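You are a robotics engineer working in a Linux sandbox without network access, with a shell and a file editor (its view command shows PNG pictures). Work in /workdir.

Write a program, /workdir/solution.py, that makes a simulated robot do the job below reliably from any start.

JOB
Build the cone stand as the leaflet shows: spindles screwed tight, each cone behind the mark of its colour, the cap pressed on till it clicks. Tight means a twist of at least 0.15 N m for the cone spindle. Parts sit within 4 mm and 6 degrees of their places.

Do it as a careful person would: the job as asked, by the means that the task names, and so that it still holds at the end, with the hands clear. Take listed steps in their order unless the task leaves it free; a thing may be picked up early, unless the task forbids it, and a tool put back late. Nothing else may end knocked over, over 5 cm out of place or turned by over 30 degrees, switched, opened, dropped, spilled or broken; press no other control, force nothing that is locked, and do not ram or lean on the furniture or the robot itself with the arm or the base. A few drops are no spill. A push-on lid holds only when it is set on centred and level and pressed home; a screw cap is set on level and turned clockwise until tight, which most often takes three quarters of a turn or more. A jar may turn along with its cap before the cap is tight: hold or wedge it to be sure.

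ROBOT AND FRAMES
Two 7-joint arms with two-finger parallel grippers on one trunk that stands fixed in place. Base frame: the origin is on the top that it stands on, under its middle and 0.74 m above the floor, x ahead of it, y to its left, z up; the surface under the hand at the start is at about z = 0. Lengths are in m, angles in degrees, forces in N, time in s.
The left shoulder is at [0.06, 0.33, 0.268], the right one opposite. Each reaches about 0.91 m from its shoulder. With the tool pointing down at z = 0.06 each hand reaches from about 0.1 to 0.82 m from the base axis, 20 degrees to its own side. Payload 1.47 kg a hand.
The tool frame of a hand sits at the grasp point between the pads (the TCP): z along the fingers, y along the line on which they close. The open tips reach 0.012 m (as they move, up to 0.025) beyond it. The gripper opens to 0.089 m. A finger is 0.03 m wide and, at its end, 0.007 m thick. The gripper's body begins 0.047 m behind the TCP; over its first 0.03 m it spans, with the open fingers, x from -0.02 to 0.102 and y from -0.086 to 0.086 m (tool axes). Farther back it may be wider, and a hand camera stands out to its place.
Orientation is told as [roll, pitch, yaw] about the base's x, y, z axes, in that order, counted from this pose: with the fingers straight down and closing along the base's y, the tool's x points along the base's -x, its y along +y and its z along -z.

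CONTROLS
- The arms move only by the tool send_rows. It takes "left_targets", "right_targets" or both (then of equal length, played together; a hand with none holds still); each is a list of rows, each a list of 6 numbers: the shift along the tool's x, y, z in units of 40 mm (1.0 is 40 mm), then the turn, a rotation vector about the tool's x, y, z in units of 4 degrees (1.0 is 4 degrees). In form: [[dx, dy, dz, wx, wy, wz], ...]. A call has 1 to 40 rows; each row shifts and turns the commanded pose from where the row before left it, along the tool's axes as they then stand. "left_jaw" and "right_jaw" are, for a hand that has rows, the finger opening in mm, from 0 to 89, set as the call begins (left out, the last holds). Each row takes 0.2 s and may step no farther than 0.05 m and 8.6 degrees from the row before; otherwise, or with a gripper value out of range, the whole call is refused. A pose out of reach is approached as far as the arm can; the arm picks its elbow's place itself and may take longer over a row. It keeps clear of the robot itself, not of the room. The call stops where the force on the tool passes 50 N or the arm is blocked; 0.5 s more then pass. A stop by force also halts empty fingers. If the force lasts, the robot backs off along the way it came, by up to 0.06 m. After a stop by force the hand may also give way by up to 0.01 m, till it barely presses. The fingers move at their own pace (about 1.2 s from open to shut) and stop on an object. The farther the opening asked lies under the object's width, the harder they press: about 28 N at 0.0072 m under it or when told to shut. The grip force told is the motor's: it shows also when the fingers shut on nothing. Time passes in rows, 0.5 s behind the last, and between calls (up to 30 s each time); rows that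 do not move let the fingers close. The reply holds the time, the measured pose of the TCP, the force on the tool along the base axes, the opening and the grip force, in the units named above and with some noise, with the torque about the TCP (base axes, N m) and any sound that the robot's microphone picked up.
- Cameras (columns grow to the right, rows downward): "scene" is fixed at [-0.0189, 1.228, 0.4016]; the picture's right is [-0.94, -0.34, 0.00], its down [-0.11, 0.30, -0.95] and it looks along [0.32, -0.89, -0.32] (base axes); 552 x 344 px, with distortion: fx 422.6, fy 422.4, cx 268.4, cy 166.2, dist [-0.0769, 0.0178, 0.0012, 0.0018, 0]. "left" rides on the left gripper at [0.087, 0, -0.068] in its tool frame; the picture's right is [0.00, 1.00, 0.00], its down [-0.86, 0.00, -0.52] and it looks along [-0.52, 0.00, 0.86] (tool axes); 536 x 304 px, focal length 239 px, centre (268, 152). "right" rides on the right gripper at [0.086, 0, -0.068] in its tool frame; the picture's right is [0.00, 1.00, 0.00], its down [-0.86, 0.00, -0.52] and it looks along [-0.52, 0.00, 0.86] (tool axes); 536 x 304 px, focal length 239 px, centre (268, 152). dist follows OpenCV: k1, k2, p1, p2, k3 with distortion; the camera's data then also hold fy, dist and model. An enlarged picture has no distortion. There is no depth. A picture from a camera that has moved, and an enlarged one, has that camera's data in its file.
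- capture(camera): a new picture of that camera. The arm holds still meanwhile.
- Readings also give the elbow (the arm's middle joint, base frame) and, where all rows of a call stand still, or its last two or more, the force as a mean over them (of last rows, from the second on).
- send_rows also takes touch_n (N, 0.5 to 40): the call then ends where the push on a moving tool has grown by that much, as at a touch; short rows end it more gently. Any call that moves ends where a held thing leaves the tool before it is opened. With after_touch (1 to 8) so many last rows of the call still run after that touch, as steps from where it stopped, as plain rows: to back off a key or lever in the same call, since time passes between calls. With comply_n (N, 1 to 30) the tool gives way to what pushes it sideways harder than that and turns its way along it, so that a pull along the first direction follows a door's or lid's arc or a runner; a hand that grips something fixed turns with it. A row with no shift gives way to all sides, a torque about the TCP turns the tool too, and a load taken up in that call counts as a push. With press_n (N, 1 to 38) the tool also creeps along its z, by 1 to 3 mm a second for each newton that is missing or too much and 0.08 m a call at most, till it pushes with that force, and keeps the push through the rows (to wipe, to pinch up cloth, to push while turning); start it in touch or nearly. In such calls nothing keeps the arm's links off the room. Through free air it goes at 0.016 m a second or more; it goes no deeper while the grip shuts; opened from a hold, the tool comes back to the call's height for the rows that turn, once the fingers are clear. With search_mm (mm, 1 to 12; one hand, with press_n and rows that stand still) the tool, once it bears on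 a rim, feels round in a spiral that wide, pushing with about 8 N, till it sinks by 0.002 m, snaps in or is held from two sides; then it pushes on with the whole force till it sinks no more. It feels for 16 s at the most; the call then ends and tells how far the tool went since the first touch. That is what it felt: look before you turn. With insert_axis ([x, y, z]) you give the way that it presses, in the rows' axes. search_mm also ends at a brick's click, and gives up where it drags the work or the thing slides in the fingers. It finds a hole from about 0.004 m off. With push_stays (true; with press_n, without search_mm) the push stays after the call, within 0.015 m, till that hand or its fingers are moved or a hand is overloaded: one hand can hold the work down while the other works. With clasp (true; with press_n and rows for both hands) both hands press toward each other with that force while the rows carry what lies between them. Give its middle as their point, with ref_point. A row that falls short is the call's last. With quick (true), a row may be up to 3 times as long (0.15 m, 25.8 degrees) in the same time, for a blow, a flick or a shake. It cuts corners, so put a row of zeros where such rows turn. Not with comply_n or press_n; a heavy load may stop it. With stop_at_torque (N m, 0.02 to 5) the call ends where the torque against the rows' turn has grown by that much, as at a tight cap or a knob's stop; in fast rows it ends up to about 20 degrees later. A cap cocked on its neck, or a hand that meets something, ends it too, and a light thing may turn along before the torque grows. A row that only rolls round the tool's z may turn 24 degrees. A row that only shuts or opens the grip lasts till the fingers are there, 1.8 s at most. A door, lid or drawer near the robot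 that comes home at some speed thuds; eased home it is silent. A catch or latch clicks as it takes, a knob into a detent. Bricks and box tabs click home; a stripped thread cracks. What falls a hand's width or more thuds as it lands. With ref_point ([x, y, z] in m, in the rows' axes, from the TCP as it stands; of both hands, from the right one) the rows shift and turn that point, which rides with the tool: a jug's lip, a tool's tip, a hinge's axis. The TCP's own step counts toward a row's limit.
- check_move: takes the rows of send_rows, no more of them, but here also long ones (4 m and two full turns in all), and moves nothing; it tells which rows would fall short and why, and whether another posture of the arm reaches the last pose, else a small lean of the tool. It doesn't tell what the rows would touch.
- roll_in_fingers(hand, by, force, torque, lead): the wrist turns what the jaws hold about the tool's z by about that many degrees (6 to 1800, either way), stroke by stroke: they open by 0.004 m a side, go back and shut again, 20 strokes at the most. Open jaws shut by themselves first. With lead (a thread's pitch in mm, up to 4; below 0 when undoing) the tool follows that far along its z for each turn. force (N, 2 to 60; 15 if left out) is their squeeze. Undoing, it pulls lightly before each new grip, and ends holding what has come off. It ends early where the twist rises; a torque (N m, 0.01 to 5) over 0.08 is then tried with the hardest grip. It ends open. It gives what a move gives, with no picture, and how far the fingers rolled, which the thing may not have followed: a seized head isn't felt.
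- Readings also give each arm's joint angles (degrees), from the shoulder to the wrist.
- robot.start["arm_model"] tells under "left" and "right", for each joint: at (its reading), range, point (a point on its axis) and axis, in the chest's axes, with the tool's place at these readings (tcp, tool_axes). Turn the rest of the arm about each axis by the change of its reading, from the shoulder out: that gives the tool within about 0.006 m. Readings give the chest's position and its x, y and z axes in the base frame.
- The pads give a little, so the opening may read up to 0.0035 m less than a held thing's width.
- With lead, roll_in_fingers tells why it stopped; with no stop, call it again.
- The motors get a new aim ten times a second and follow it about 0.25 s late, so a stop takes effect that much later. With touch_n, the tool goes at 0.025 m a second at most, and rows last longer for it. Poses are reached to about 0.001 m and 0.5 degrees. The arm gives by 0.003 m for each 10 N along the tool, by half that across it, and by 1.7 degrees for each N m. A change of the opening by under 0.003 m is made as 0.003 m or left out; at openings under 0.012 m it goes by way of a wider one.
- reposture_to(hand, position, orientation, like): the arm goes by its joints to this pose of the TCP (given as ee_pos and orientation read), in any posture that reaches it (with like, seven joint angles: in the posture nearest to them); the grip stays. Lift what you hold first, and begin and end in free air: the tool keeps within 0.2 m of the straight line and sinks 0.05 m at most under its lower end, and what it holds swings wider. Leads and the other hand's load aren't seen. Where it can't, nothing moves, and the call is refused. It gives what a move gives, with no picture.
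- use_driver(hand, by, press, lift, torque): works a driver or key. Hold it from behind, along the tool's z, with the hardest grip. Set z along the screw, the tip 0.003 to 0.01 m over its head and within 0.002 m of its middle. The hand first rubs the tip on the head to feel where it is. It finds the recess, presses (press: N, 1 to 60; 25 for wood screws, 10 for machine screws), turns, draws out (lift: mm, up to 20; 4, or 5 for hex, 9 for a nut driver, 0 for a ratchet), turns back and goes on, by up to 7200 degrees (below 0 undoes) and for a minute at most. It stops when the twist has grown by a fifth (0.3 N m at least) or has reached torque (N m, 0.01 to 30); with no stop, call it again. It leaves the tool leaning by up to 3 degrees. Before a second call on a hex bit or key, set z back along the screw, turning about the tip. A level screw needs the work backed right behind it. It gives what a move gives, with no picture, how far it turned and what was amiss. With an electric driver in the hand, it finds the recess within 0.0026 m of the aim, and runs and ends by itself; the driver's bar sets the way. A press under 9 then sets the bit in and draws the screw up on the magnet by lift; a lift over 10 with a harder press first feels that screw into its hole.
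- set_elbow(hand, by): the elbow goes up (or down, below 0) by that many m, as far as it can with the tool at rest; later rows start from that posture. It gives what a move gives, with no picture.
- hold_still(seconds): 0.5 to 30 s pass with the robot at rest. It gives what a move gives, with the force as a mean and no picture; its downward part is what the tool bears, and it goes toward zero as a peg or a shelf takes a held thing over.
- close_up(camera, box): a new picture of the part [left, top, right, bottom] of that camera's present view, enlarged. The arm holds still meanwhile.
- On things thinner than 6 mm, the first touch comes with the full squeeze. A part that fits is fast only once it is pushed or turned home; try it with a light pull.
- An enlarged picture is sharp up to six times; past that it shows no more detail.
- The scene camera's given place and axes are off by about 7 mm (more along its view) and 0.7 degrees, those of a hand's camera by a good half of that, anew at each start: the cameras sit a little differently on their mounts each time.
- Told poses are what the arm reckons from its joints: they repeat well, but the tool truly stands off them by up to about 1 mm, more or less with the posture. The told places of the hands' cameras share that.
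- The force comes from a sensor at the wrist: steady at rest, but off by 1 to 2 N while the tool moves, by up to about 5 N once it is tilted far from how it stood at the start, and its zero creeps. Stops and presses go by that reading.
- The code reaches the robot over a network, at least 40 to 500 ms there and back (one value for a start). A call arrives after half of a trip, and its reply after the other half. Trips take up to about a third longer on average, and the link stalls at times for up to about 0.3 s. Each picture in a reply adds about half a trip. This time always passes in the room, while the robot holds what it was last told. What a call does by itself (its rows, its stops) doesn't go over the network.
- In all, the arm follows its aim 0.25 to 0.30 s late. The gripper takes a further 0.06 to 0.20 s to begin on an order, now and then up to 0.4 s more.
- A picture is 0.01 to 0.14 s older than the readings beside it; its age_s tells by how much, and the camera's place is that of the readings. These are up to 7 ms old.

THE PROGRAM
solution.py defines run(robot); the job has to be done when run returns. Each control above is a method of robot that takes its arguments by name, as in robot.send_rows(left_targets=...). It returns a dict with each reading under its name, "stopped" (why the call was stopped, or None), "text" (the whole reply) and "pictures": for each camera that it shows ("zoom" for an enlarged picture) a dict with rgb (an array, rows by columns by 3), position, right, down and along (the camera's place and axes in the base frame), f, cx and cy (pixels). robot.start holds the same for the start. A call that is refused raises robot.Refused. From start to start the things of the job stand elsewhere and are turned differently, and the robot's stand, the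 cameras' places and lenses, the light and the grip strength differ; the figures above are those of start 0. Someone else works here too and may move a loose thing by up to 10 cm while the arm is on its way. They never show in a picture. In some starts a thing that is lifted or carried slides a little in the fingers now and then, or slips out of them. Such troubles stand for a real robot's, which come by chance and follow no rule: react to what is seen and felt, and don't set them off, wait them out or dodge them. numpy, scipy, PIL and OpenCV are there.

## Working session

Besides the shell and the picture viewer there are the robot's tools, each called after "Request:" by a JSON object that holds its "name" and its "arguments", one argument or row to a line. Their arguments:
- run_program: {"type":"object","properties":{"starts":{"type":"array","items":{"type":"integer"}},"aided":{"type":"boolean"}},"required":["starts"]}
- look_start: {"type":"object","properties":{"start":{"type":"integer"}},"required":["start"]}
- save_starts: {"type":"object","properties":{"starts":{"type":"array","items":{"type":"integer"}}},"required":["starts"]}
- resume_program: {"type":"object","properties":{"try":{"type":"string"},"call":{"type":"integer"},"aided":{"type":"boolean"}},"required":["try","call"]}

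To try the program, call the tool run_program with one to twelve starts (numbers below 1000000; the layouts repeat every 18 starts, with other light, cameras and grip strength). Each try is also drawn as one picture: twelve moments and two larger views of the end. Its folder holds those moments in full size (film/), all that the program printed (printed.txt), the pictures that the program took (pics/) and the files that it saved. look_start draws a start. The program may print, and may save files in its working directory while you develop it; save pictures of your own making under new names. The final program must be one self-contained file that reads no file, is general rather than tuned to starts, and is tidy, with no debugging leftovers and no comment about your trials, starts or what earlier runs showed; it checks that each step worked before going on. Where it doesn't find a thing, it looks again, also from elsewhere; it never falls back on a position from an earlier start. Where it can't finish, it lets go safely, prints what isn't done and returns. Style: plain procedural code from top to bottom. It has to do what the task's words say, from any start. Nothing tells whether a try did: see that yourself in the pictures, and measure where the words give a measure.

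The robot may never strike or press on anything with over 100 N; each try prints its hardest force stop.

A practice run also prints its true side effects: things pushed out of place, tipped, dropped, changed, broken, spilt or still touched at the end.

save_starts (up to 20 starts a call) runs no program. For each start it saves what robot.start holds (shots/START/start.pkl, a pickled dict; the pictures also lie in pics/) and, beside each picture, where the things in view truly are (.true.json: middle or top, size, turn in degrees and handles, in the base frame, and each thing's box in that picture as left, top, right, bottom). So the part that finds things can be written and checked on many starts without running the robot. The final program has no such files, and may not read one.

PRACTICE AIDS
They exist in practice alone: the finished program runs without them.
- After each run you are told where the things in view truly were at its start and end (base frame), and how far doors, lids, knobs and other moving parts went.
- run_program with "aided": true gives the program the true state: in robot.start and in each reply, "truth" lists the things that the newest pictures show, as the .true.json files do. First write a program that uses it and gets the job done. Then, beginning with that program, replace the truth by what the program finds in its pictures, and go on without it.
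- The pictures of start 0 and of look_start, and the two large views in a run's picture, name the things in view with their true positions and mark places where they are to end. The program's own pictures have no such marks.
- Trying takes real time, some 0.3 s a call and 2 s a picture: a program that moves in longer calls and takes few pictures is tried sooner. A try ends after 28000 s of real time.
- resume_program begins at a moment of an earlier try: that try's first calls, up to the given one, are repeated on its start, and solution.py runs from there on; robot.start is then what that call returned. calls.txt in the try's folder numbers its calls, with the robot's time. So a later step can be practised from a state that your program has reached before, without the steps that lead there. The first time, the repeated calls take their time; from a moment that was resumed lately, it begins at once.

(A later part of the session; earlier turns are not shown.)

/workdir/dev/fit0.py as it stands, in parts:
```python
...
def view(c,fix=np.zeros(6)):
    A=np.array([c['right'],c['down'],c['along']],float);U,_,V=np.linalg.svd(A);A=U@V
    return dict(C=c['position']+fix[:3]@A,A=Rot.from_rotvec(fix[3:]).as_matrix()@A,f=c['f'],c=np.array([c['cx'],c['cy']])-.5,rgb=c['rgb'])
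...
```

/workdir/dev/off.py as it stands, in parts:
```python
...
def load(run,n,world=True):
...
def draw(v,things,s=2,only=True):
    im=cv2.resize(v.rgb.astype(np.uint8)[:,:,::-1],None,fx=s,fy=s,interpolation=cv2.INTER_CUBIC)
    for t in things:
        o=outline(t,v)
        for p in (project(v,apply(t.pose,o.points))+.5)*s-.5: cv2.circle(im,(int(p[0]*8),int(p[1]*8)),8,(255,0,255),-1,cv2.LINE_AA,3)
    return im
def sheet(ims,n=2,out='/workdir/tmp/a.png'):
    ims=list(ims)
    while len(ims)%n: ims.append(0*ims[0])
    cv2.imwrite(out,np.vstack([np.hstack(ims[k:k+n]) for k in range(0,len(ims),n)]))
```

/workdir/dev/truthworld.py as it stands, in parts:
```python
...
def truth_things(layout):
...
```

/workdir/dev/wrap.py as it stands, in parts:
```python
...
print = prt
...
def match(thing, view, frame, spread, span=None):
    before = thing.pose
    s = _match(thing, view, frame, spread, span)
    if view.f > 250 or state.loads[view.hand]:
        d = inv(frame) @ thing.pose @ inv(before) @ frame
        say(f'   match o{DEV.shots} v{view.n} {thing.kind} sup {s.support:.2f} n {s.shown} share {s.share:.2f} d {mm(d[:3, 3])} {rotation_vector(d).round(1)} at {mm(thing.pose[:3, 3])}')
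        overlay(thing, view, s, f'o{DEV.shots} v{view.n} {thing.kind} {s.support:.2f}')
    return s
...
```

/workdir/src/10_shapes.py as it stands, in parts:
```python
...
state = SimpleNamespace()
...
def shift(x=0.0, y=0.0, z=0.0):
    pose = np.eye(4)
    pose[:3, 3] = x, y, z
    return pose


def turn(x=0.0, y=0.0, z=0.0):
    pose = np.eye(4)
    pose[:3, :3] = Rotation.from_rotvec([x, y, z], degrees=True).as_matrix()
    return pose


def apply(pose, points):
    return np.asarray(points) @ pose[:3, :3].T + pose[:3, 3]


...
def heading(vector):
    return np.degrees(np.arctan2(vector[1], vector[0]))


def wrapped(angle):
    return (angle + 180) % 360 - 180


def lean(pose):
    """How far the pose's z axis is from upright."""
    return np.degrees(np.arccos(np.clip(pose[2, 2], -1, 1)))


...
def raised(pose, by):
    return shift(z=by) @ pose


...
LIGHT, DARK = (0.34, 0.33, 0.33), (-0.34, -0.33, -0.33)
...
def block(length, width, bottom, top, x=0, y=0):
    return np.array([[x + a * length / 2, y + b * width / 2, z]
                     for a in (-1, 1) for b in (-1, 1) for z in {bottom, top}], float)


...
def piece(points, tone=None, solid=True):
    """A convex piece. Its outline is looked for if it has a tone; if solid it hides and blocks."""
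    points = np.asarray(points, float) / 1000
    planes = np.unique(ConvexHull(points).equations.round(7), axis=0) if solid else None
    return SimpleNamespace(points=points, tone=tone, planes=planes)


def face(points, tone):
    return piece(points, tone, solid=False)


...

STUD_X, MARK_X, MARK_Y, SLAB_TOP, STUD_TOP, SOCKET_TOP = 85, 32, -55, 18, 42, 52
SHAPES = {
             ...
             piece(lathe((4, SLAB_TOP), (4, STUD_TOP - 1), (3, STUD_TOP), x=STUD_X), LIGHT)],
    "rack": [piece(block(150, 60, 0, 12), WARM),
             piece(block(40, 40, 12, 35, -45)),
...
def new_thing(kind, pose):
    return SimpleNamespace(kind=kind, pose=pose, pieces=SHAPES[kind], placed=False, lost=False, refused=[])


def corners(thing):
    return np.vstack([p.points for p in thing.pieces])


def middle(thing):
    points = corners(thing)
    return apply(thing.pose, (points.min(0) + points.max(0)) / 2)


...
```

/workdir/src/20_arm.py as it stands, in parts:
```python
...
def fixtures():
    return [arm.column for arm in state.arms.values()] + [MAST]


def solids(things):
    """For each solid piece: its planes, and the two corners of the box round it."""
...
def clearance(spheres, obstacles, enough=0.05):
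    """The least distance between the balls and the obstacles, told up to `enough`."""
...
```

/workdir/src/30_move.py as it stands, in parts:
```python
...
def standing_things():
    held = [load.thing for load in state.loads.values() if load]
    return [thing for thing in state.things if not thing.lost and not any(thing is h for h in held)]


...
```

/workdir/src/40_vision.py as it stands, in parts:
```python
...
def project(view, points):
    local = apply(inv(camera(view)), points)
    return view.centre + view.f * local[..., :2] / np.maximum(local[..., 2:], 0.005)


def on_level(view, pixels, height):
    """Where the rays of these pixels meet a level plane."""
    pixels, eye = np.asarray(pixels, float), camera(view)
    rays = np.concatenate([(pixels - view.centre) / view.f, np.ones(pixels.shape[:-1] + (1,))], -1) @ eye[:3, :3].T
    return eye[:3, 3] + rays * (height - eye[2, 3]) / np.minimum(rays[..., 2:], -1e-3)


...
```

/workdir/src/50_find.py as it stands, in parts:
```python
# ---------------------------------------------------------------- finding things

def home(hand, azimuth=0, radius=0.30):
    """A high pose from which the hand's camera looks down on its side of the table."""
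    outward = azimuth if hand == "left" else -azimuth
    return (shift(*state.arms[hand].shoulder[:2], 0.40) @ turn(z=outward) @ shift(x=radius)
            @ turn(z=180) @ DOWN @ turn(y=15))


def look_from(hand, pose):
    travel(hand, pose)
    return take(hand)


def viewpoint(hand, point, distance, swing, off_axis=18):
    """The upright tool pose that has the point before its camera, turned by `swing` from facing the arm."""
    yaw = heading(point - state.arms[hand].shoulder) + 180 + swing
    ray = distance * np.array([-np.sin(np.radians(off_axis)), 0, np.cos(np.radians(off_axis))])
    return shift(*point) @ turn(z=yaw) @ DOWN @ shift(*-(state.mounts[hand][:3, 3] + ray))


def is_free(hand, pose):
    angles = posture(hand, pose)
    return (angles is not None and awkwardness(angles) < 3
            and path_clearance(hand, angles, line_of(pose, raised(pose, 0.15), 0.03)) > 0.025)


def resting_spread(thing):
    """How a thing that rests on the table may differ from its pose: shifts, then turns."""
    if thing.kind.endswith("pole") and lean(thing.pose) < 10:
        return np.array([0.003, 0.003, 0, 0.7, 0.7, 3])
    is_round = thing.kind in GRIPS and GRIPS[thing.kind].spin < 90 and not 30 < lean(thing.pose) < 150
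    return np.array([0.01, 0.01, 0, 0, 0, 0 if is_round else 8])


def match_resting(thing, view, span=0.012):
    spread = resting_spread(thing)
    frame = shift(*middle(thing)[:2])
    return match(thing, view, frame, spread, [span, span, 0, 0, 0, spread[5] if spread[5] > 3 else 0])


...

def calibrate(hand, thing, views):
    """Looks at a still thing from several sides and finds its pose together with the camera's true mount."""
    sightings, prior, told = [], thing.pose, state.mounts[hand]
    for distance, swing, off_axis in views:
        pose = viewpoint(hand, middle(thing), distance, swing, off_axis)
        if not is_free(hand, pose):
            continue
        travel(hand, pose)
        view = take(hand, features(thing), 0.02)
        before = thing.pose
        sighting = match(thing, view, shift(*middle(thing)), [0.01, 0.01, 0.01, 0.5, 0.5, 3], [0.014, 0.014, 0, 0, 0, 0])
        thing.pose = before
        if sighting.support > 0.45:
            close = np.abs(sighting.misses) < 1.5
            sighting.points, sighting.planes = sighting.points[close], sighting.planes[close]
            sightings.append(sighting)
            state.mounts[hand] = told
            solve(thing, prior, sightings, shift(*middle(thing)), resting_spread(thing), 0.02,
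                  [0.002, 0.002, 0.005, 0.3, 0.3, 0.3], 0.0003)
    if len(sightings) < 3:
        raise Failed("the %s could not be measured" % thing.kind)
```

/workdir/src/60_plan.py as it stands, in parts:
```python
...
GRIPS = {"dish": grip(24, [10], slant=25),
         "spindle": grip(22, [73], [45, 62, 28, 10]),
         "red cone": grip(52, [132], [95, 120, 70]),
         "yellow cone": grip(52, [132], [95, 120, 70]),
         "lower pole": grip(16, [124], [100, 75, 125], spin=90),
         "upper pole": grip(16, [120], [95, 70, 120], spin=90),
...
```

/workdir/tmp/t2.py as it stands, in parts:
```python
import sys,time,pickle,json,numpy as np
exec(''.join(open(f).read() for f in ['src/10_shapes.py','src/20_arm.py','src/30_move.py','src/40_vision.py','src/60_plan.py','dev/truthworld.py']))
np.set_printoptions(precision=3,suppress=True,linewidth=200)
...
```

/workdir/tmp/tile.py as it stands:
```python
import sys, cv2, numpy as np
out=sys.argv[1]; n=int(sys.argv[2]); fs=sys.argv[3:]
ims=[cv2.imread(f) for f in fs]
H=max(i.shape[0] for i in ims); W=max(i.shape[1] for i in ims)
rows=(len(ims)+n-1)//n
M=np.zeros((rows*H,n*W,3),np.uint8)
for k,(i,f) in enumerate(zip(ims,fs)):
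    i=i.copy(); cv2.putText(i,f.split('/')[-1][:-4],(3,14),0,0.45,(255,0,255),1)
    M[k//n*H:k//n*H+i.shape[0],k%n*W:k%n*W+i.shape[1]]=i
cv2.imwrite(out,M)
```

View /workdir/tmp/a.png

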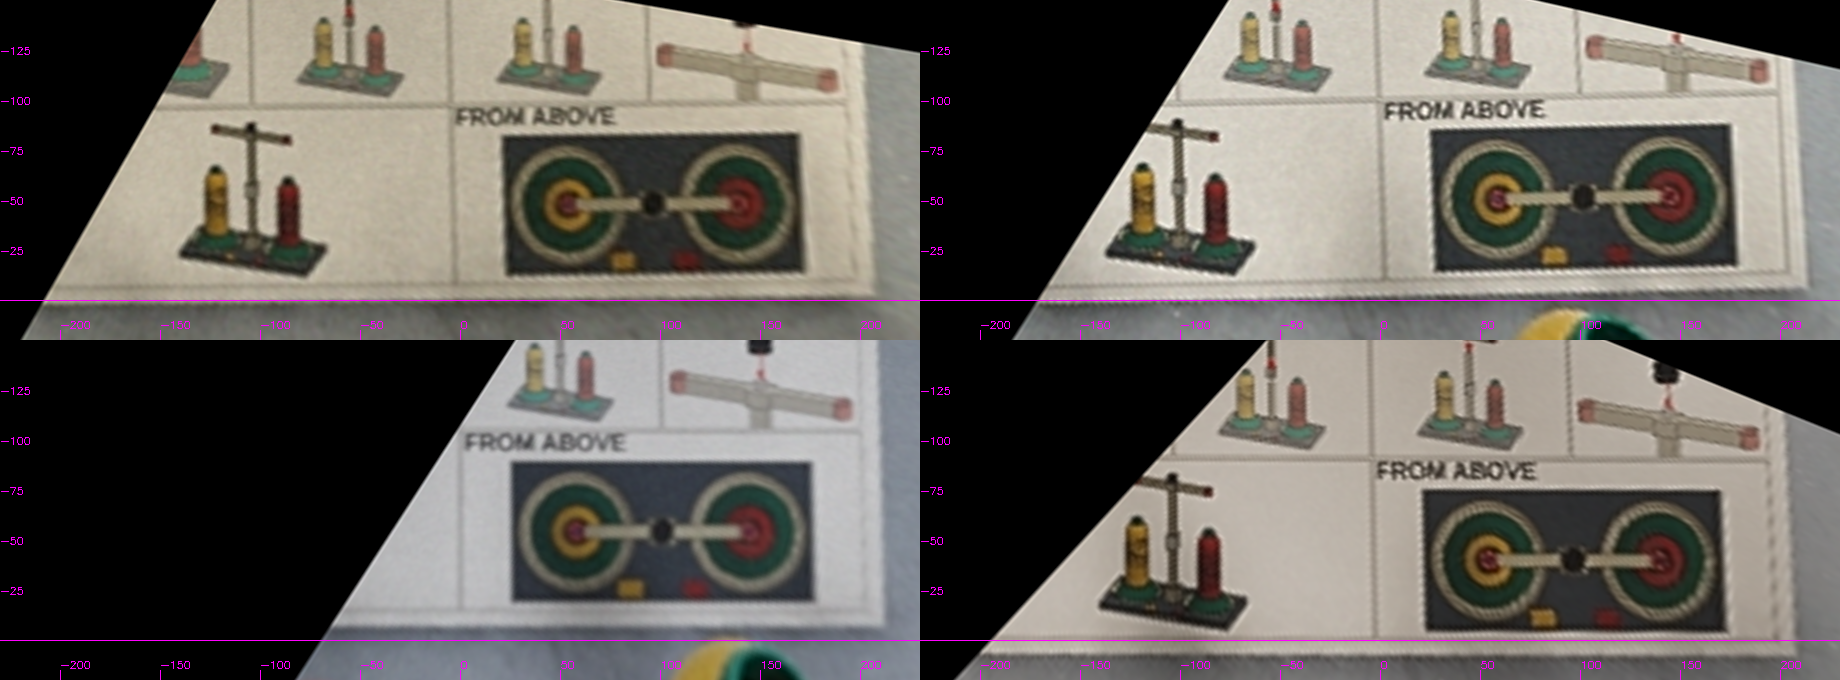

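```bash
cd /workdir && cat > tmp/s3.py <<'E'
exec(open('/workdir/dev/off.py').read())
def masks(view):
    x,y=np.meshgrid(np.arange(view.size[0]),np.arange(view.size[1]))
    ground=on_level(view,np.stack([x,y],-1)[::4,::4],0)
    px=view.smooth[::4,::4].reshape(-1,3)
    grey=px[(np.ptp(px,axis=1)<0.25*px.max(1))&(px.max(1)>70)]
    table=np.median(grey,0)
    n=view.smooth/table
    hue,sat,val=np.moveaxis(cv2.cvtColor(n.astype(np.float32),cv2.COLOR_RGB2HSV),-1,0)
    warm=(n[...,0]-n[...,2])/n.max(2)
    return table,dict(red=((hue<14)|(hue>340))&(sat>.35)&(val>.4),yellow=(hue>33)&(hue<62)&(sat>.42)&(val>.6),blue=(hue>190)&(hue<230)&(sat>.45)&(val>.4),
       wood=(hue>=14)&(hue<=33)&(sat>.35)&(val>.3),cream=(hue>15)&(hue<70)&(sat>.09)&(sat<.35)&(val>.85),dark=(val<.36)&(sat<.5),green=(hue>140)&(hue<185)&(sat>.45))
C=dict(red=(0,0,255),yellow=(0,255,255),blue=(255,100,0),wood=(0,80,160),cream=(255,255,255),dark=(255,0,255),green=(0,200,0))
ims=[]
for s,n in eval(sys.argv[1]):
    v=load((12,s),n);t,m=masks(v);print(s,n,t)
    im=(v.rgb[:,:,::-1]*.4).astype(np.uint8)
    for k in m: im[m[k]]=C[k]
    ims.append(im)
sheet(ims,3)
E
python3 tmp/s3.py "[(19,2),(19,3),(21,2),(23,2),(25,4),(26,2),(27,2),(29,2),(31,4),(32,2),(34,2),(35,2)]"
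```

```text
19 2 [159.03  152.903 143.842]
19 3 [151.805 145.564 136.862]
21 2 [159.615 157.757 156.883]
23 2 [143.344 143.427 135.146]
25 4 [163.895 167.362 171.035]
26 2 [156.264 163.662 175.542]
27 2 [150.666 156.951 159.208]
29 2 [150.884 151.562 148.72 ]
31 4 [133.951 136.243 135.386]
32 2 [172.354 185.741 200.882]
34 2 [131.158 141.747 147.97 ]
35 2 [141.726 153.688 161.278]
```

View /workdir/tmp/a.png

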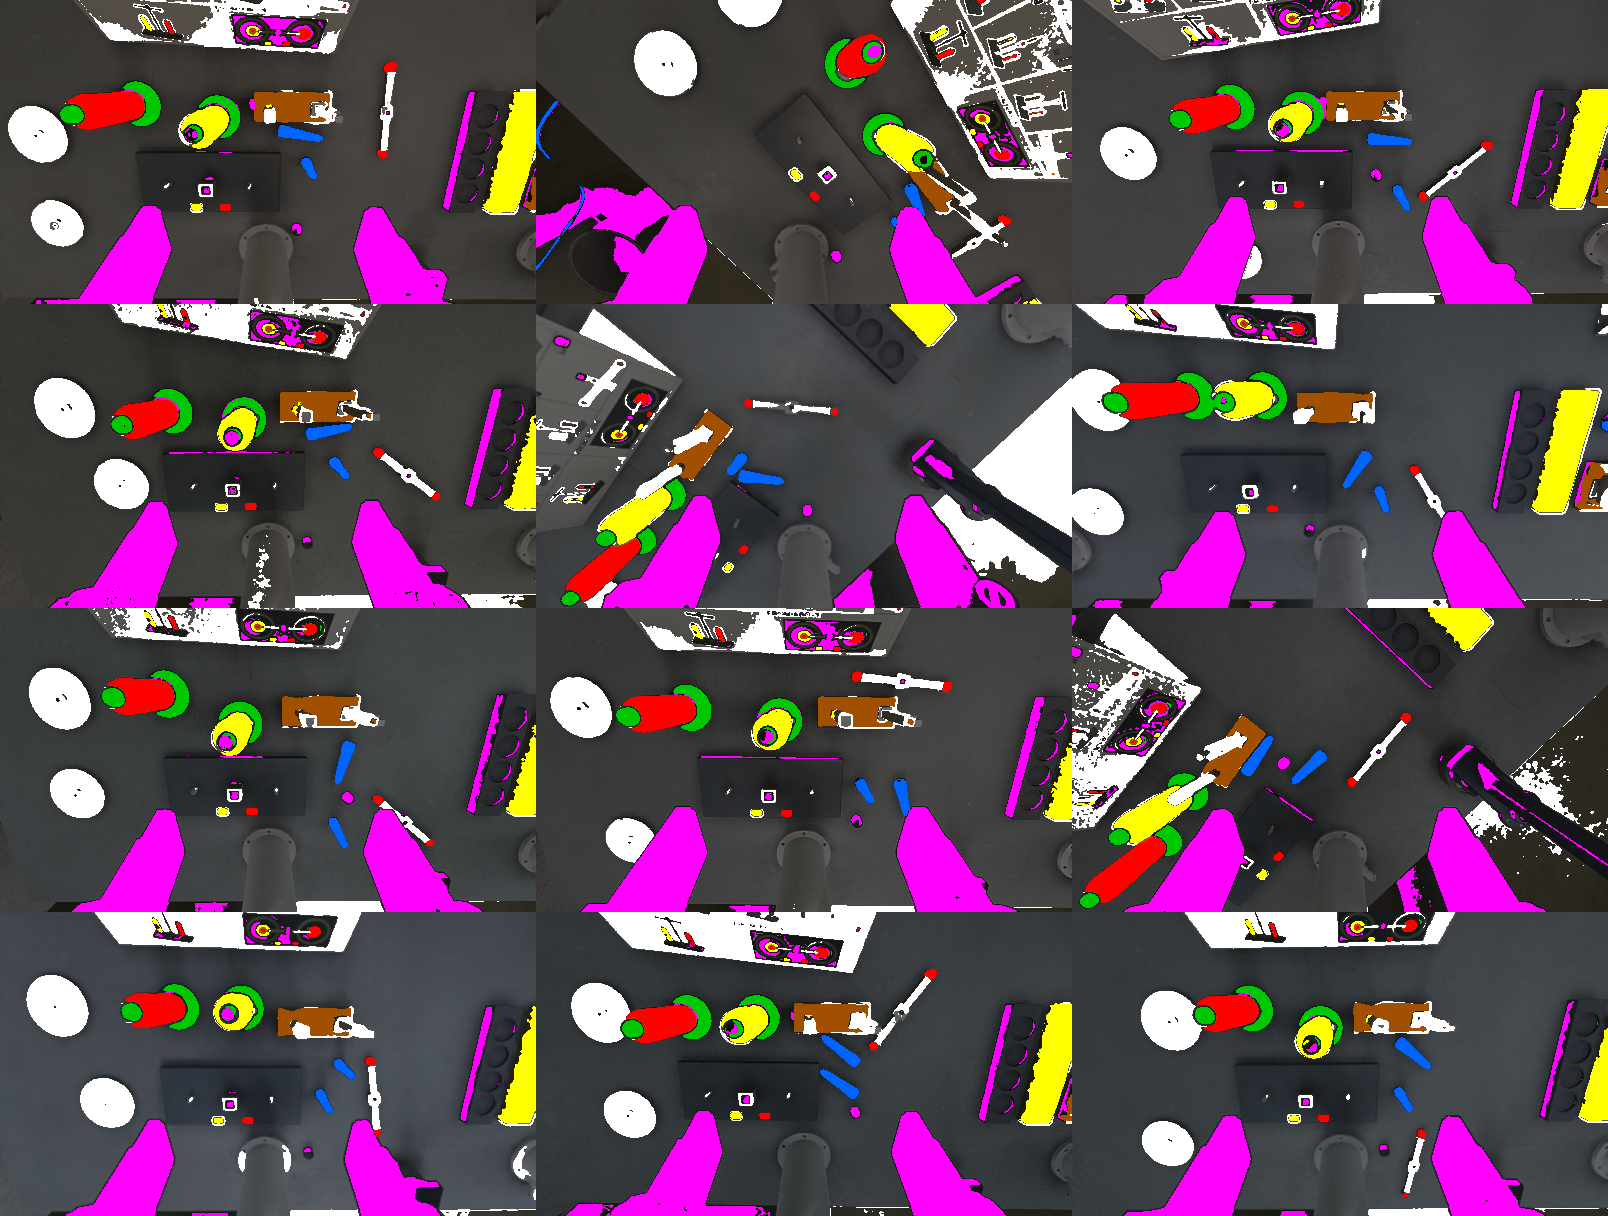

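```bash
cd /workdir && cut -c1-420 runs/011_start0/log.txt | tail -32; cat runs/011_start0/calls.txt | tail -8 | cut -c1-250; ls runs/011_start0 runs/011_start0/film
```

```text
#105 t137 repost l {like: [-25, -74, 1, 175, 1, 79, -2]} p[206.4 393.9 160.7] F[0.0, 0.1, 0.0] M[-0.03, -0.02, 0.0] g39.7 q[-24 -74   1 176   1  79  -1]  
#106 t138 send_r l {targets: 3} p[206.4 394.3 160.9] F[0.0, 0.0, 0.2] M[0.0, -0.01, -0.01] g39.7   
cmd [0. 0. 0.] read [ 0.2 -0.1 -0.2] cam [-0.1  0.3  0.1] base by cmd/read/cam [-1.31 -0.46] [-0.91 -0.29] [-1.53 -0.02] [-24.5 -74.2   0.8 175.4   0.7  78.7  -1.6]
#108 t140 send_r l {targets: 3} p[206.4 394.3 160.9] F[0.0, 0.1, 0.1] M[-0.01, -0.02, 0.0] g39.7   
cmd [0.3 0.  0. ] read [ 0.2 -0.1 -0.2] cam [-0.1  0.3  0.1] base by cmd/read/cam [-1.01 -0.46] [-0.91 -0.29] [-1.53 -0.02] [-24.5 -74.2   0.8 175.4   0.7  78.7  -1.6]
#110 t142 send_r l {targets: 3} p[207.2 394.8 161. ] F[0.3, 0.1, 0.3] M[-0.01, 0.03, 0.0] g39.7   
cmd [0.6 0.  0. ] read [ 1.   0.4 -0.1] cam [0.6 0.6 0.2] base by cmd/read/cam [-1.59 -0.75] [-1.13 -0.36] [-1.7  -0.04] [-24.5 -73.7   0.8 175.3   0.8  78.4  -1.6]
#112 t144 send_r l {targets: 3} p[207.3 394.8 161.1] F[0.4, 0.0, 0.1] M[0.0, 0.04, 0.0] g39.7   
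cmd [0.9 0.  0. ] read [ 1.1  0.4 -0. ] cam [0.7 0.6 0.2] base by cmd/read/cam [-1.35 -0.79] [-1.03 -0.14] [-1.68 -0.03] [-24.5 -73.8   0.8 175.3   0.8  78.4  -1.6]
#114 t145 send_r l {targets: 3} p[207.3 394.8 161.1] F[0.2, 0.1, 0.4] M[-0.01, 0.01, 0.0] g39.7   
cmd [1.2 0.  0. ] read [ 1.1  0.4 -0. ] cam [0.7 0.6 0.2] base by cmd/read/cam [-1.06 -0.79] [-1.04 -0.14] [-1.69 -0.04] [-24.5 -73.8   0.8 175.3   0.8  78.4  -1.6]
#116 t147 send_r l {targets: 3} p[207.3 394.8 161.1] F[0.2, 0.1, 0.3] M[-0.01, 0.02, 0.0] g39.7   
cmd [1.5 0.  0. ] read [ 1.1  0.4 -0. ] cam [0.7 0.6 0.2] base by cmd/read/cam [-0.75 -0.8 ] [-1.03 -0.14] [-1.68 -0.04] [-24.5 -73.8   0.8 175.3   0.8  78.4  -1.6]
#118 t149 send_r l {targets: 3} p[207.3 394.8 161.1] F[0.2, 0.1, 0.3] M[-0.01, 0.01, 0.0] g39.7   
cmd [1.2 0.  0. ] read [ 1.1  0.4 -0. ] cam [0.7 0.6 0.2] base by cmd/read/cam [-1.05 -0.79] [-1.03 -0.14] [-1.69 -0.04] [-24.5 -73.8   0.8 175.3   0.8  78.4  -1.6]
#120 t151 send_r l {targets: 3} p[207.3 394.8 161.1] F[0.2, 0.0, 0.4] M[0.0, 0.03, 0.0] g39.7   
cmd [0.9 0.  0. ] read [ 1.1  0.4 -0. ] cam [0.7 0.6 0.2] base by cmd/read/cam [-1.36 -0.79] [-1.03 -0.13] [-1.69 -0.04] [-24.5 -73.8   0.8 175.3   0.8  78.4  -1.6]
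#122 t152 send_r l {targets: 3} p[207.3 394.8 161.1] F[0.3, -0.1, 0.2] M[0.01, 0.03, 0.0] g39.7   
cmd [0.6 0.  0. ] read [ 1.1  0.4 -0. ] cam [0.7 0.6 0.2] base by cmd/read/cam [-1.65 -0.8 ] [-1.03 -0.14] [-1.69 -0.04] [-24.5 -73.8   0.8 175.3   0.8  78.4  -1.6]
#124 t154 send_r l {targets: 3} p[207.3 394.8 161.1] F[0.2, 0.0, 0.3] M[0.0, 0.03, -0.01] g39.7   
cmd [0.6 0.3 0. ] read [ 1.1  0.4 -0. ] cam [0.7 0.6 0.2] base by cmd/read/cam [-1.65 -0.5 ] [-1.03 -0.15] [-1.68 -0.04] [-24.5 -73.8   0.8 175.3   0.8  78.4  -1.6]
#126 t156 send_r l {targets: 3} p[207.3 394.8 161.1] F[0.2, 0.1, 0.1] M[-0.01, 0.02, -0.01] g39.7   
cmd [0.6 0.6 0. ] read [ 1.1  0.4 -0. ] cam [0.7 0.6 0.2] base by cmd/read/cam [-1.66 -0.19] [-1.04 -0.14] [-1.69 -0.04] [-24.5 -73.8   0.8 175.3   0.8  78.4  -1.6]
#128 t158 send_r l {targets: 3} p[206.9 395.5 160.9] F[0.3, 0.0, 0.1] M[0.0, 0.04, 0.0] g39.7   
cmd [0.6 0.9 0. ] read [ 0.7  1.1 -0.2] cam [ 0.5  2.  -0. ] base by cmd/read/cam [-1.3  -0.82] [-1.01 -0.35] [-1.44  0.41] [-24.6 -73.7   0.6 175.3   0.6  78.4  -1.8]
#130 t160 send_r l {targets: 3} p[206.9 395.5 160.9] F[0.3, -0.1, 0.3] M[0.01, 0.03, -0.01] g39.7   
cmd [0.6 1.2 0. ] read [ 0.7  1.1 -0.2] cam [0.5 2.  0.1] base by cmd/read/cam [-1.31 -0.52] [-1.02 -0.35] [-1.47  0.41] [-24.6 -73.7   0.6 175.3   0.6  78.4  -1.8]
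#132 t161 send_r l {targets: 3} p[216.9 395.4 161. ] F[0.1, -0.2, 0.4] M[0.03, 0.0, 0.0] g39.7   
cmd [10.6  1.2  0. ] read [10.7  1.  -0.1] cam [10.6  1.8 -0.2] base by cmd/read/cam [-1.36 -0.58] [-1.1 -0.5] [-1.33  0.2 ] [-24.  -69.9   1.4 174.4   1.3  75.5  -1. ]
#134 t163 send_r l {targets: 3} p[207.3 395.7 160.7] F[0.5, -0.2, 0.2] M[0.02, 0.07, -0.01] g39.7   
cmd [0.6 1.2 0. ] read [ 1.1  1.3 -0.4] cam [1.1 1.8 0.1] base by cmd/read/cam [-1.8  -0.69] [-1.03 -0.29] [-1.37  0.06] [-24.6 -73.6   0.6 175.3   0.5  78.2  -1.8]
END real 47 calls 135 views 15
128 157.7 s send_rows
129 157.9 s close_up
130 159.5 s send_rows
131 159.6 s close_up
132 161.2 s send_rows
133 161.4 s close_up
134 163.0 s send_rows
135 163.1 s close_up
runs/011_start0:
calls.txt
film
film.png
log.txt
pics
printed.txt
solution.py
v000.pkl
v001.pkl
v002.pkl
v003.pkl
v004.pkl
v005.pkl
v006.pkl
v007.pkl
v008.pkl
v009.pkl
v010.pkl
v011.pkl
v012.pkl
v013.pkl
v014.pkl

runs/011_start0/film:
00_132s.png
01_132s.png
02_140s.png
03_140s.png
04_140s.png
05_149s.png
06_149s.png
07_158s.png
08_158s.png
09_158s.png
10_163s.png
11_163s.png
```

```bash
cd /workdir && cut -c1-520 runs/010_start0/log.txt | tail -22; ls runs/010_start0/film; python3 tmp/tile.py tmp/a.png 3 $(ls runs/010_start0/film/*.png | tail -9)
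```

```text
    small (-0.0003, 0, 0) [0.6 0.4 0. ] [ 0.1 -0.1  0. ]
#131 t318 send_r l {targets: 1} p[280.1 519.8 239.9] F[0.2, -0.2, 0.2] M[0.01, 0.02, 0.0] g39.7   
    small (-0.0003, 0, 0) [-0.2 -0.2 -0.1] [ 0.1 -0.1 -0.1]
#132 t318 send_r l {targets: 1} p[280.2 519.7 239.8] F[0.1, -0.1, 0.3] M[0.01, 0.01, 0.0] g39.7   
    small (-0.0003, 0, 0) [ 0.2 -0.3 -0.2] [ 0.1 -0.1  0. ]
#133 t319 send_r l {targets: 1} p[280.2 519.7 239.9] F[0.2, -0.1, 0.2] M[0.01, 0.02, -0.01] g39.7   
    small (0, 0.0003, 0) [ 0.2 -0.6 -0.1] [ 0.1 -0.1  0. ]
#134 t320 send_r l {targets: 1} p[280.  520.9 239.9] F[0.0, -0.2, 0.4] M[0.02, -0.02, 0.0] g39.7   
    small (0, 0.0003, 0) [ 0.   0.3 -0.1] [ 0.1 -0.1 -0.1]
#135 t321 send_r l {targets: 1} p[280.  520.9 239.9] F[0.0, -0.2, 0.4] M[0.02, -0.02, -0.01] g39.7   
    small (0, 0.0003, 0) [ 0.   0.  -0.1] [ 0.1 -0.1  0. ]
#136 t322 send_r l {targets: 1} p[280.1 520.9 239.9] F[0.0, -0.3, 0.4] M[0.02, -0.01, 0.0] g39.7   
    small (0, 0.0003, 0) [ 0.1 -0.3 -0.1] [ 0.1 -0.1  0. ]
#137 t323 send_r l {targets: 1} p[280.1 520.9 239.9] F[-0.1, -0.3, 0.3] M[0.04, -0.02, -0.01] g39.7   
    small (0, 0, -0.0005) [ 0.1 -0.3  0.4] [ 0.1 -0.1  0. ]
#138 t324 send_r l {targets: 1} p[279.7 520.9 238.8] F[0.3, 0.1, 0.1] M[-0.03, 0.05, 0.0] g39.7   
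    small (0, 0, -0.0005) [-0.3 -0.3 -0.2] [ 0.1 -0.1  0. ]
#139 t325 send_r l {targets: 1} p[279.7 521.  238.9] F[0.2, 0.0, 0.1] M[-0.02, 0.02, 0.0] g39.7   
    small (0, 0, -0.0005) [-0.3 -0.2  0.4] [ 0.1 -0.1  0. ]
#140 t326 send_r l {targets: 1} p[279.9 520.9 237.9] F[0.4, 0.0, 0.2] M[0.0, 0.05, 0.0] g39.7   
    small (0, 0, -0.0005) [-0.1 -0.3 -0.1] [ 0.1 -0.1  0. ]
END real 438 calls 140 views 2
00_0s.png
01_12s.png
02_31s.png
03_47s.png
04_63s.png
05_74s.png
06_92s.png
07_103s.png
08_124s.png
09_152s.png
10_303s.png
11_326s.png
```

View /workdir/tmp/a.png

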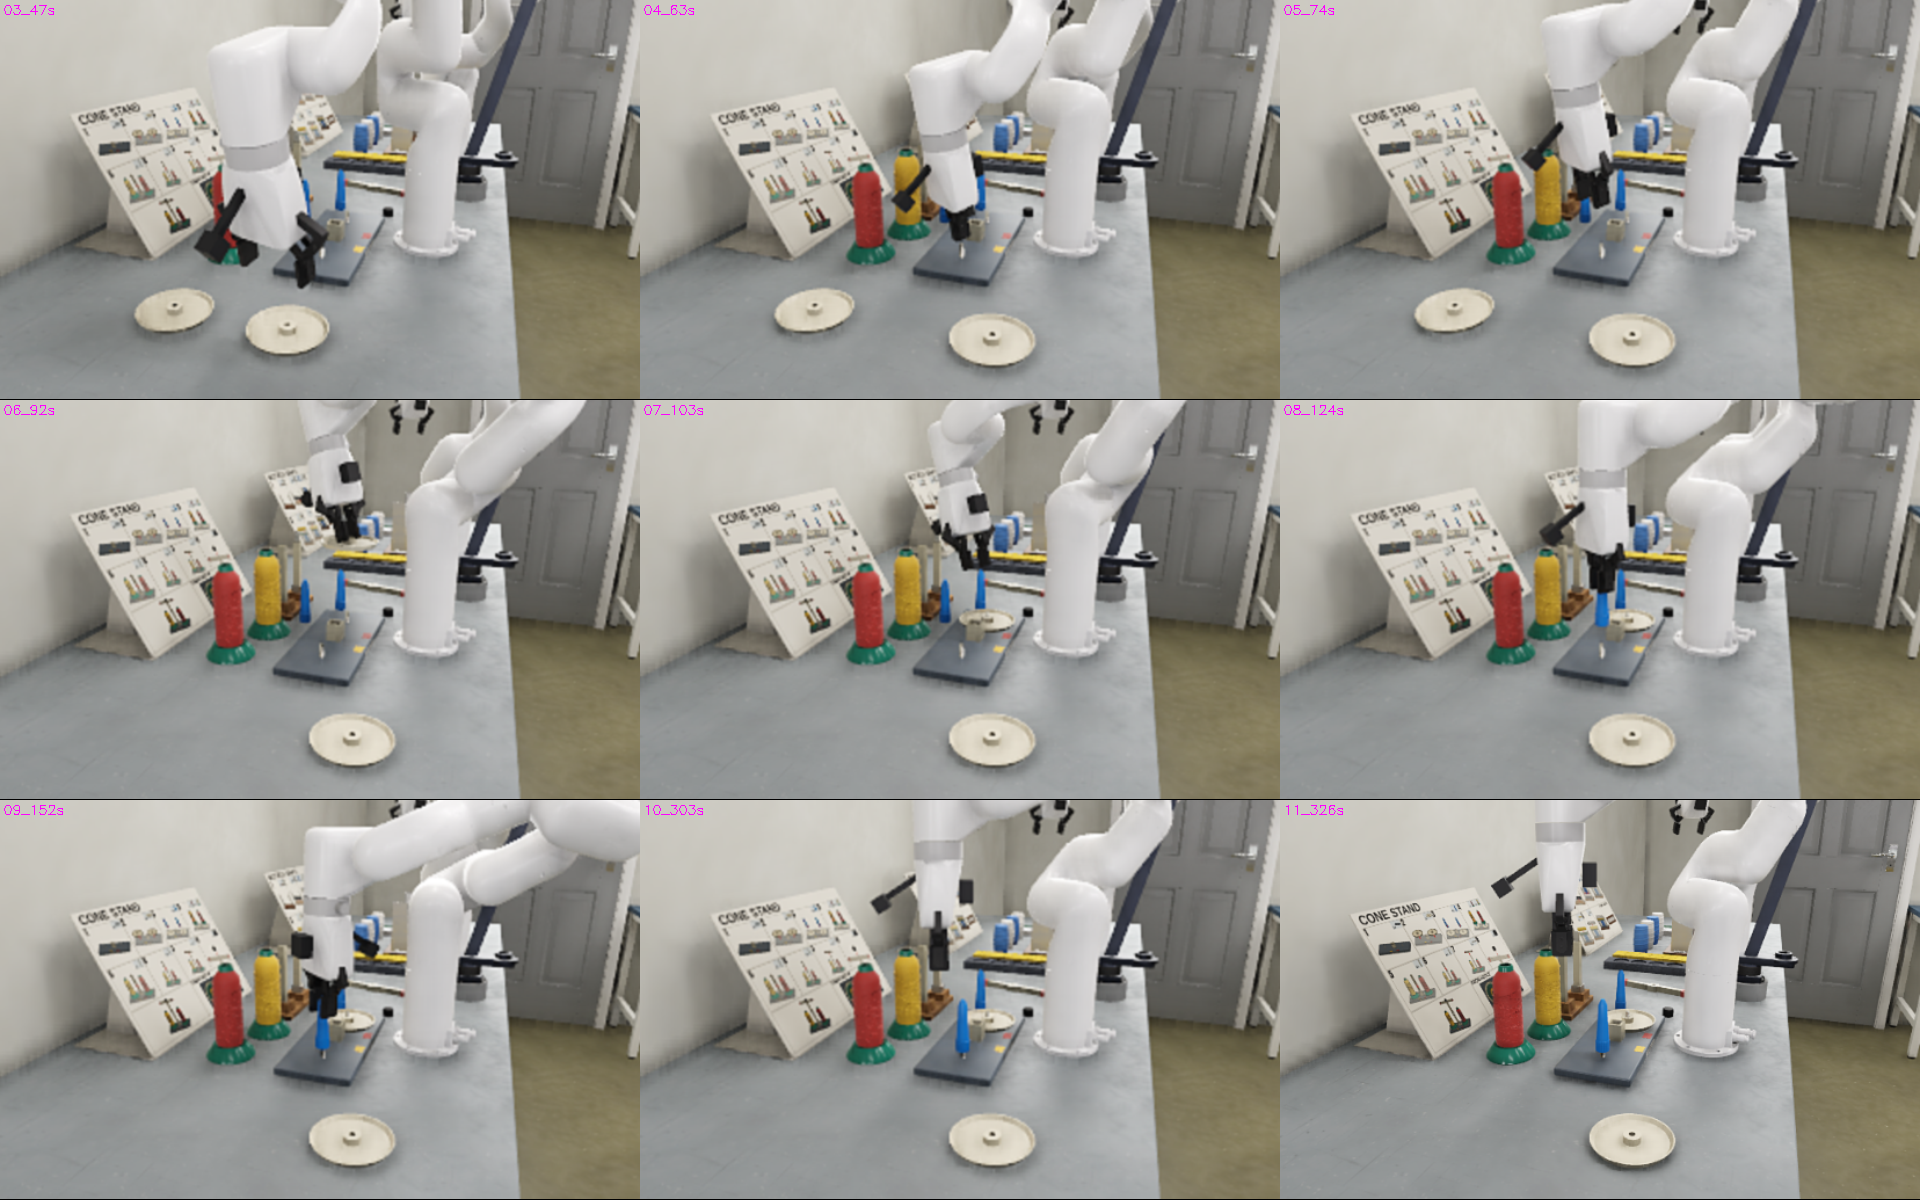

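```bash
cd /workdir
python3 - <<'E'
s=open('src/10_shapes.py').read()
s=s.replace('''STUD_X, MARK_X''','''def on_leaflet(left, right, bottom, top, back=0):
    """A rectangle on the leaflet's leaning sheet."""
    return apply(shift(y=back - 96.5) @ turn(x=-27), [[x, 0, z] for x in (left, right) for z in (bottom, top)])


STUD_X, MARK_X''')
s=s.replace('''    "rack": [''','''    "leaflet": [piece(np.vstack([on_leaflet(-210, 210, 0, 297), block(420, 193, 0, 0)])),
                face(on_leaflet(25, 175, 12, 82, -0.5), DARK)],
    "rack": [''')
open('src/10_shapes.py','w').write(s)
old=open('src/50_find.py').read()
i=old.index('def resting_spread'); j=old.index('def calibrate')
look=old[:i].replace('finding things','looking round')+old[j:]
open('src/55_look.py','w').write(look)
open('src/50_find.py','w').write('''# ---------------------------------------------------------------- finding things

# Things known by two spots: their colours, how far apart they are, and the point between them.
PAIRS = {"base": ("yellow", "red", 2 * MARK_X / 1000, np.array([0, MARK_Y, SLAB_TOP]) / 1000),
         "leaflet": ("yellow", "red", 0.086, on_leaflet(100, 100, 47, 47)[0] / 1000),
         "bar": ("red", "red", 0.170, np.array([0, 0, 0.012]))}
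# Things known by one patch: its colour, the height of its middle, and the leans at which the thing can rest.
PATCHES = {"rack": ("wood", 0.015, [0]), "dish": ("cream", 0.005, [0]), "cap": ("dark", 0.011, [0]),
           "spindle": ("blue", 0.042, [0, 93.8]),
           "red cone": ("red", 0.095, [0, 98.6]), "yellow cone": ("yellow", 0.095, [0, 98.6]),
           "lower pole": ("cream", 0.075, [90]), "upper pole": ("cream", 0.085, [92])}


def colour_mask(view, colour):
    """Where the picture has this colour, with the table's grey taken as neutral."""
    pixels = view.smooth[::4, ::4].reshape(-1, 3)
    greys = pixels[(np.ptp(pixels, axis=1) < 0.3 * pixels.max(1)) & (pixels.max(1) > 60)]
    grey = state.greys.setdefault(view.hand, np.median(greys, 0))
    hue, saturation, value = cv2.split(cv2.cvtColor(view.smooth / grey, cv2.COLOR_RGB2HSV))
    if colour == "dark":
        return (value < 0.5) & (saturation < 0.5)
    if colour == "cream":
        return (hue > 15) & (hue < 70) & (saturation > 0.07) & (saturation < 0.35) & (value > 0.8)
    centre, width, least = {"red": (-3, 17, 0.35), "wood": (24, 10, 0.35),
                            "yellow": (48, 14, 0.42), "blue": (210, 20, 0.45)}[colour]
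    return (np.abs(wrapped(hue - centre)) < width) & (saturation > least) & (value > 0.3)


def silhouette(view, points):
    return cv2.convexHull(np.clip(project(view, points), -3000, 3000).round().astype(np.int32))


def patches(view, colour, height):
    """The patches of a colour, taken as lying level at this height."""
    mask = colour_mask(view, colour).astype(np.uint8)
    for thing in standing_things():
        if colour == PATCHES.get(thing.kind, ["cream"])[0]:
            for part in thing.pieces:
                cv2.fillConvexPoly(mask, silhouette(view, apply(thing.pose, part.points)), 0)
    count, labels, sizes, _ = cv2.connectedComponentsWithStats(mask)
    found = []
    for label in np.flatnonzero(sizes[1:, cv2.CC_STAT_AREA] >= 8) + 1:
        points = on_level(view, np.argwhere(labels == label)[:, ::-1], height)[:, :2]
        centre, sides, angle = cv2.minAreaRect(points.astype(np.float32))
        found.append(SimpleNamespace(centre=np.array(centre), length=max(sides), pixels=len(points),
                                     direction=angle + 90 * (sides[1] > sides[0])))
    return found


def guesses(kind, view):
    """Poses at which the picture's colours suggest such a thing."""
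    found = []
    if kind in PAIRS:
        *colours, distance, between = PAIRS[kind]
        spots = ([p.centre for p in patches(view, colour, between[2]) if 0.01 < p.length < 0.05] for colour in colours)
        for first, second in itertools.product(*spots):
            if abs(norm(second - first) / distance - 1) < 0.12:
                found += [shift(*(first + second) / 2) @ turn(z=heading(second - first) + flip) @ shift(*-between[:2])
                          for flip in (0, 180)]
        return found
    colour, height, leans = PATCHES[kind]
    points = corners(new_thing(kind, None))
    for tilt in leans:
        attitude = raised(turn(y=tilt), -apply(turn(y=tilt), points)[:, 2].min())
        anchor = apply(attitude, [0, 0, height])
        for patch, flip in itertools.product(patches(view, colour, anchor[2]), (0, 180)):
            pose = shift(*patch.centre) @ turn(z=patch.direction + flip) @ shift(*-anchor[:2]) @ attitude
            if (tilt or kind == "rack" or not flip) and 0.2 < patch.pixels / (
                    cv2.contourArea(silhouette(view, apply(pose, points))) + 1) < 1.5:
                found.append(pose)
    if kind.endswith("pole"):
        found += [rack.pose @ shift(x, 0, 0.012) for rack in all_of("rack") for x in (-0.045, 0.045)]
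    return found


def all_of(kind):
    return [thing for thing in state.things if thing.kind == kind]


def resting_spread(thing):
    """How a thing that rests on the table may differ from its pose: shifts, then turns."""
    if thing.kind.endswith("pole") and lean(thing.pose) < 10:
        return np.array([0.003, 0.003, 0, 0.7, 0.7, 3])
    is_round = thing.kind in GRIPS and GRIPS[thing.kind].spin < 90 and not 30 < lean(thing.pose) < 150
    return np.array([0.01, 0.01, 0, 0, 0, 0 if is_round else 8])


def match_resting(thing, view, span=0.012):
    spread = resting_spread(thing)
    frame = shift(*apply(thing.pose, thing.pieces[-1].points.mean(0) * (thing.kind == "leaflet"))[:2])
    if thing.kind != "leaflet":
        frame = shift(*middle(thing)[:2])
    return match(thing, view, frame, spread, [span, span, 0, 0, 0, spread[5] if spread[5] > 3 else 0])


def features(thing):
    return apply(thing.pose, np.vstack([part.points for part in thing.pieces if part.tone]))


def evidence(thing, views):
    """How well the views agree that the thing is about where its pose says."""
    sightings = [match_resting(new_thing(thing.kind, thing.pose), view, 0.006) for view in views]
    shares = np.array([sighting.share for sighting in sightings]) ** 2
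    return shares @ [sighting.support for sighting in sightings] / (shares.sum() + 0.15)


def detect(kind, views):
    """The things of this kind that the views show apart from the known ones, the surest first."""
    found = []
    for view in views:
        for pose in guesses(kind, view):
            thing = new_thing(kind, pose)
            if min(norm(middle(thing) - arm.shoulder) for arm in state.arms.values()) > 0.85:
                continue
            if match_resting(thing, view, 0.02 if kind in ("dish", "red cone", "yellow cone") else 0.008).support < 0.4:
                continue
            taken = clearance(np.array([[*middle(thing), 0]]), solids(standing_things() + fixtures())) < 0.002
            twice = any(norm(middle(thing) - middle(t)) < 0.004 and np.allclose(thing.pose, t.pose, atol=0.1)
                        for t in found)
            if not taken and not twice:
                thing.evidence = evidence(thing, views)
                found.append(thing)
    return sorted((thing for thing in found if thing.evidence > 0.45), key=lambda thing: -thing.evidence)


''')
E
cat > tmp/s4.py <<'E'
exec(open('/workdir/dev/off.py').read())
ims=[]
for s in eval(sys.argv[1]):
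    views=[load((12,s),n) for n in (2,3,4)]; state.things=[]; state.greys={}
    T=truth_things(s%18); out=f'{s}: '; t0=time.time()
    for k in ['base','leaflet','red cone','yellow cone','rack','upper pole','lower pole','dish','dish','spindle','spindle','bar','cap']:
        f=detect(k,views)
        if not f: out+=f'{k} NONE; '; continue
        t=f[0]; state.things.append(t)
        e=min([norm(middle(t)-middle(u)) for u in T if u.kind==k]+[9])
        rest=[u.evidence for u in f[1:] if not any(norm(middle(u)-middle(w))<.015 and w.kind==k and np.allclose(u.pose[:3,2],w.pose[:3,2],atol=.3) for w in T)]
        out+=f'{k} {t.evidence:.2f}'+(f'/{rest[0]:.2f}' if rest else '')+f' e{e*1000:.0f}; '
    print(out,round(time.time()-t0))
    ims+=[draw(v,state.things,1) for v in views]
sheet(ims[:12],3)
E
python3 tmp/s4.py "[19,21,23,25,26,27,29,31,32,34,35]"
```

```text
19: base 0.86 e10; leaflet 0.82 e3; red cone 0.82/0.51 e6; yellow cone 0.84 e10; rack 0.78 e7; upper pole 0.53/0.47 e6; lower pole 0.80 e6; dish 0.82 e5; dish 0.73 e8; spindle 0.80/0.48 e6; spindle 0.47 e7; bar 0.71 e7; cap NONE;  15
21: base 0.87 e2; leaflet 0.94 e5; red cone 0.68 e2; yellow cone 0.68 e7; rack 0.77 e5; upper pole 0.53/0.51 e6; lower pole 0.82 e4; dish 0.91 e2; dish 0.81 e1; spindle 0.71/0.50 e3; spindle 0.52 e8; bar 0.66 e8; cap NONE;  13
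23: base 0.89 e1; leaflet 0.95 e3; red cone 0.76 e5; yellow cone 0.84 e4; rack 0.69 e2; upper pole 0.62/0.51 e4; lower pole 0.72 e3; dish 0.93 e2; dish 0.87 e4; spindle 0.78/0.52 e1; spindle 0.49 e4; bar 0.81 e4; cap NONE;  11
25: base 0.88 e8; leaflet 0.95/0.95 e9000; red cone 0.71 e2; yellow cone 0.73 e4; rack 0.78 e3; upper pole 0.67/0.48 e1; lower pole 0.76/0.63 e3; dish 0.93 e9; dish 0.84 e8; spindle 0.80/0.49 e5; spindle NONE; bar 0.81 e3; cap NONE;  13
26: base 0.86 e1; leaflet 0.84 e8; red cone 0.75 e3; yellow cone 0.84 e2; rack 0.81 e1; upper pole 0.52/0.49 e0; lower pole 0.59/0.46 e1; dish 0.81 e2; dish 0.55 e4; spindle 0.88/0.51 e2; spindle 0.56 e4; bar 0.76 e2; cap NONE;  13
27: base 0.90 e8; leaflet 0.89/0.51 e6; red cone 0.79 e5; yellow cone 0.89 e6; rack 0.82/0.65 e7; upper pole 0.72/0.52 e6; lower pole 0.70/0.47 e5; dish 0.93 e9; dish 0.84 e9; spindle 0.93/0.50 e7; spindle 0.71 e8; bar 0.72 e8; cap 0.47 e7;  14
29: base 0.88 e1; leaflet 0.65 e10; red cone 0.83 e3; yellow cone 0.87 e2; rack 0.81/0.63 e4; upper pole 0.56/0.51 e3; lower pole 0.71/0.49 e3; dish 0.86 e2; dish 0.76 e3; spindle 0.74 e3; spindle 0.53 e3; bar 0.74 e5; cap 0.57 e3;  14
31: base 0.88 e4; leaflet 0.87 e7; red cone 0.83 e2; yellow cone 0.89 e2; rack 0.77 e4; upper pole 0.56/0.50 e3; lower pole 0.71 e3; dish 0.85 e6; dish 0.82 e10; spindle 0.88/0.53 e7; spindle 0.87/0.53 e5; bar 0.63 e7; cap 0.56 e3;  13
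32: base 0.92 e8; leaflet 0.94 e9; red cone 0.58 e3; yellow cone 0.63 e11; rack 0.75 e11; upper pole 0.55 e9; lower pole 0.65 e8; dish 0.93 e6; dish 0.86 e8; spindle NONE; spindle NONE; bar 0.71 e9; cap NONE;  13
34: base 0.84 e3; leaflet 0.95 e3; red cone 0.69 e5; yellow cone 0.70 e4; rack 0.70 e4; upper pole 0.61 e3; lower pole 0.74 e7; dish 0.93 e6; dish 0.83 e7; spindle 0.85/0.51 e1; spindle 0.68/0.51 e1; bar 0.63 e3; cap NONE;  11
35: base 0.88 e5; leaflet 0.94 e2; red cone 0.71 e4; yellow cone 0.85 e5; rack 0.83/0.51 e4; upper pole 0.54/0.47 e3; lower pole 0.70 e3; dish 0.82 e4; dish 0.79 e6; spindle 0.83/0.53 e3; spindle 0.45 e8; bar NONE; cap NONE;  11
```

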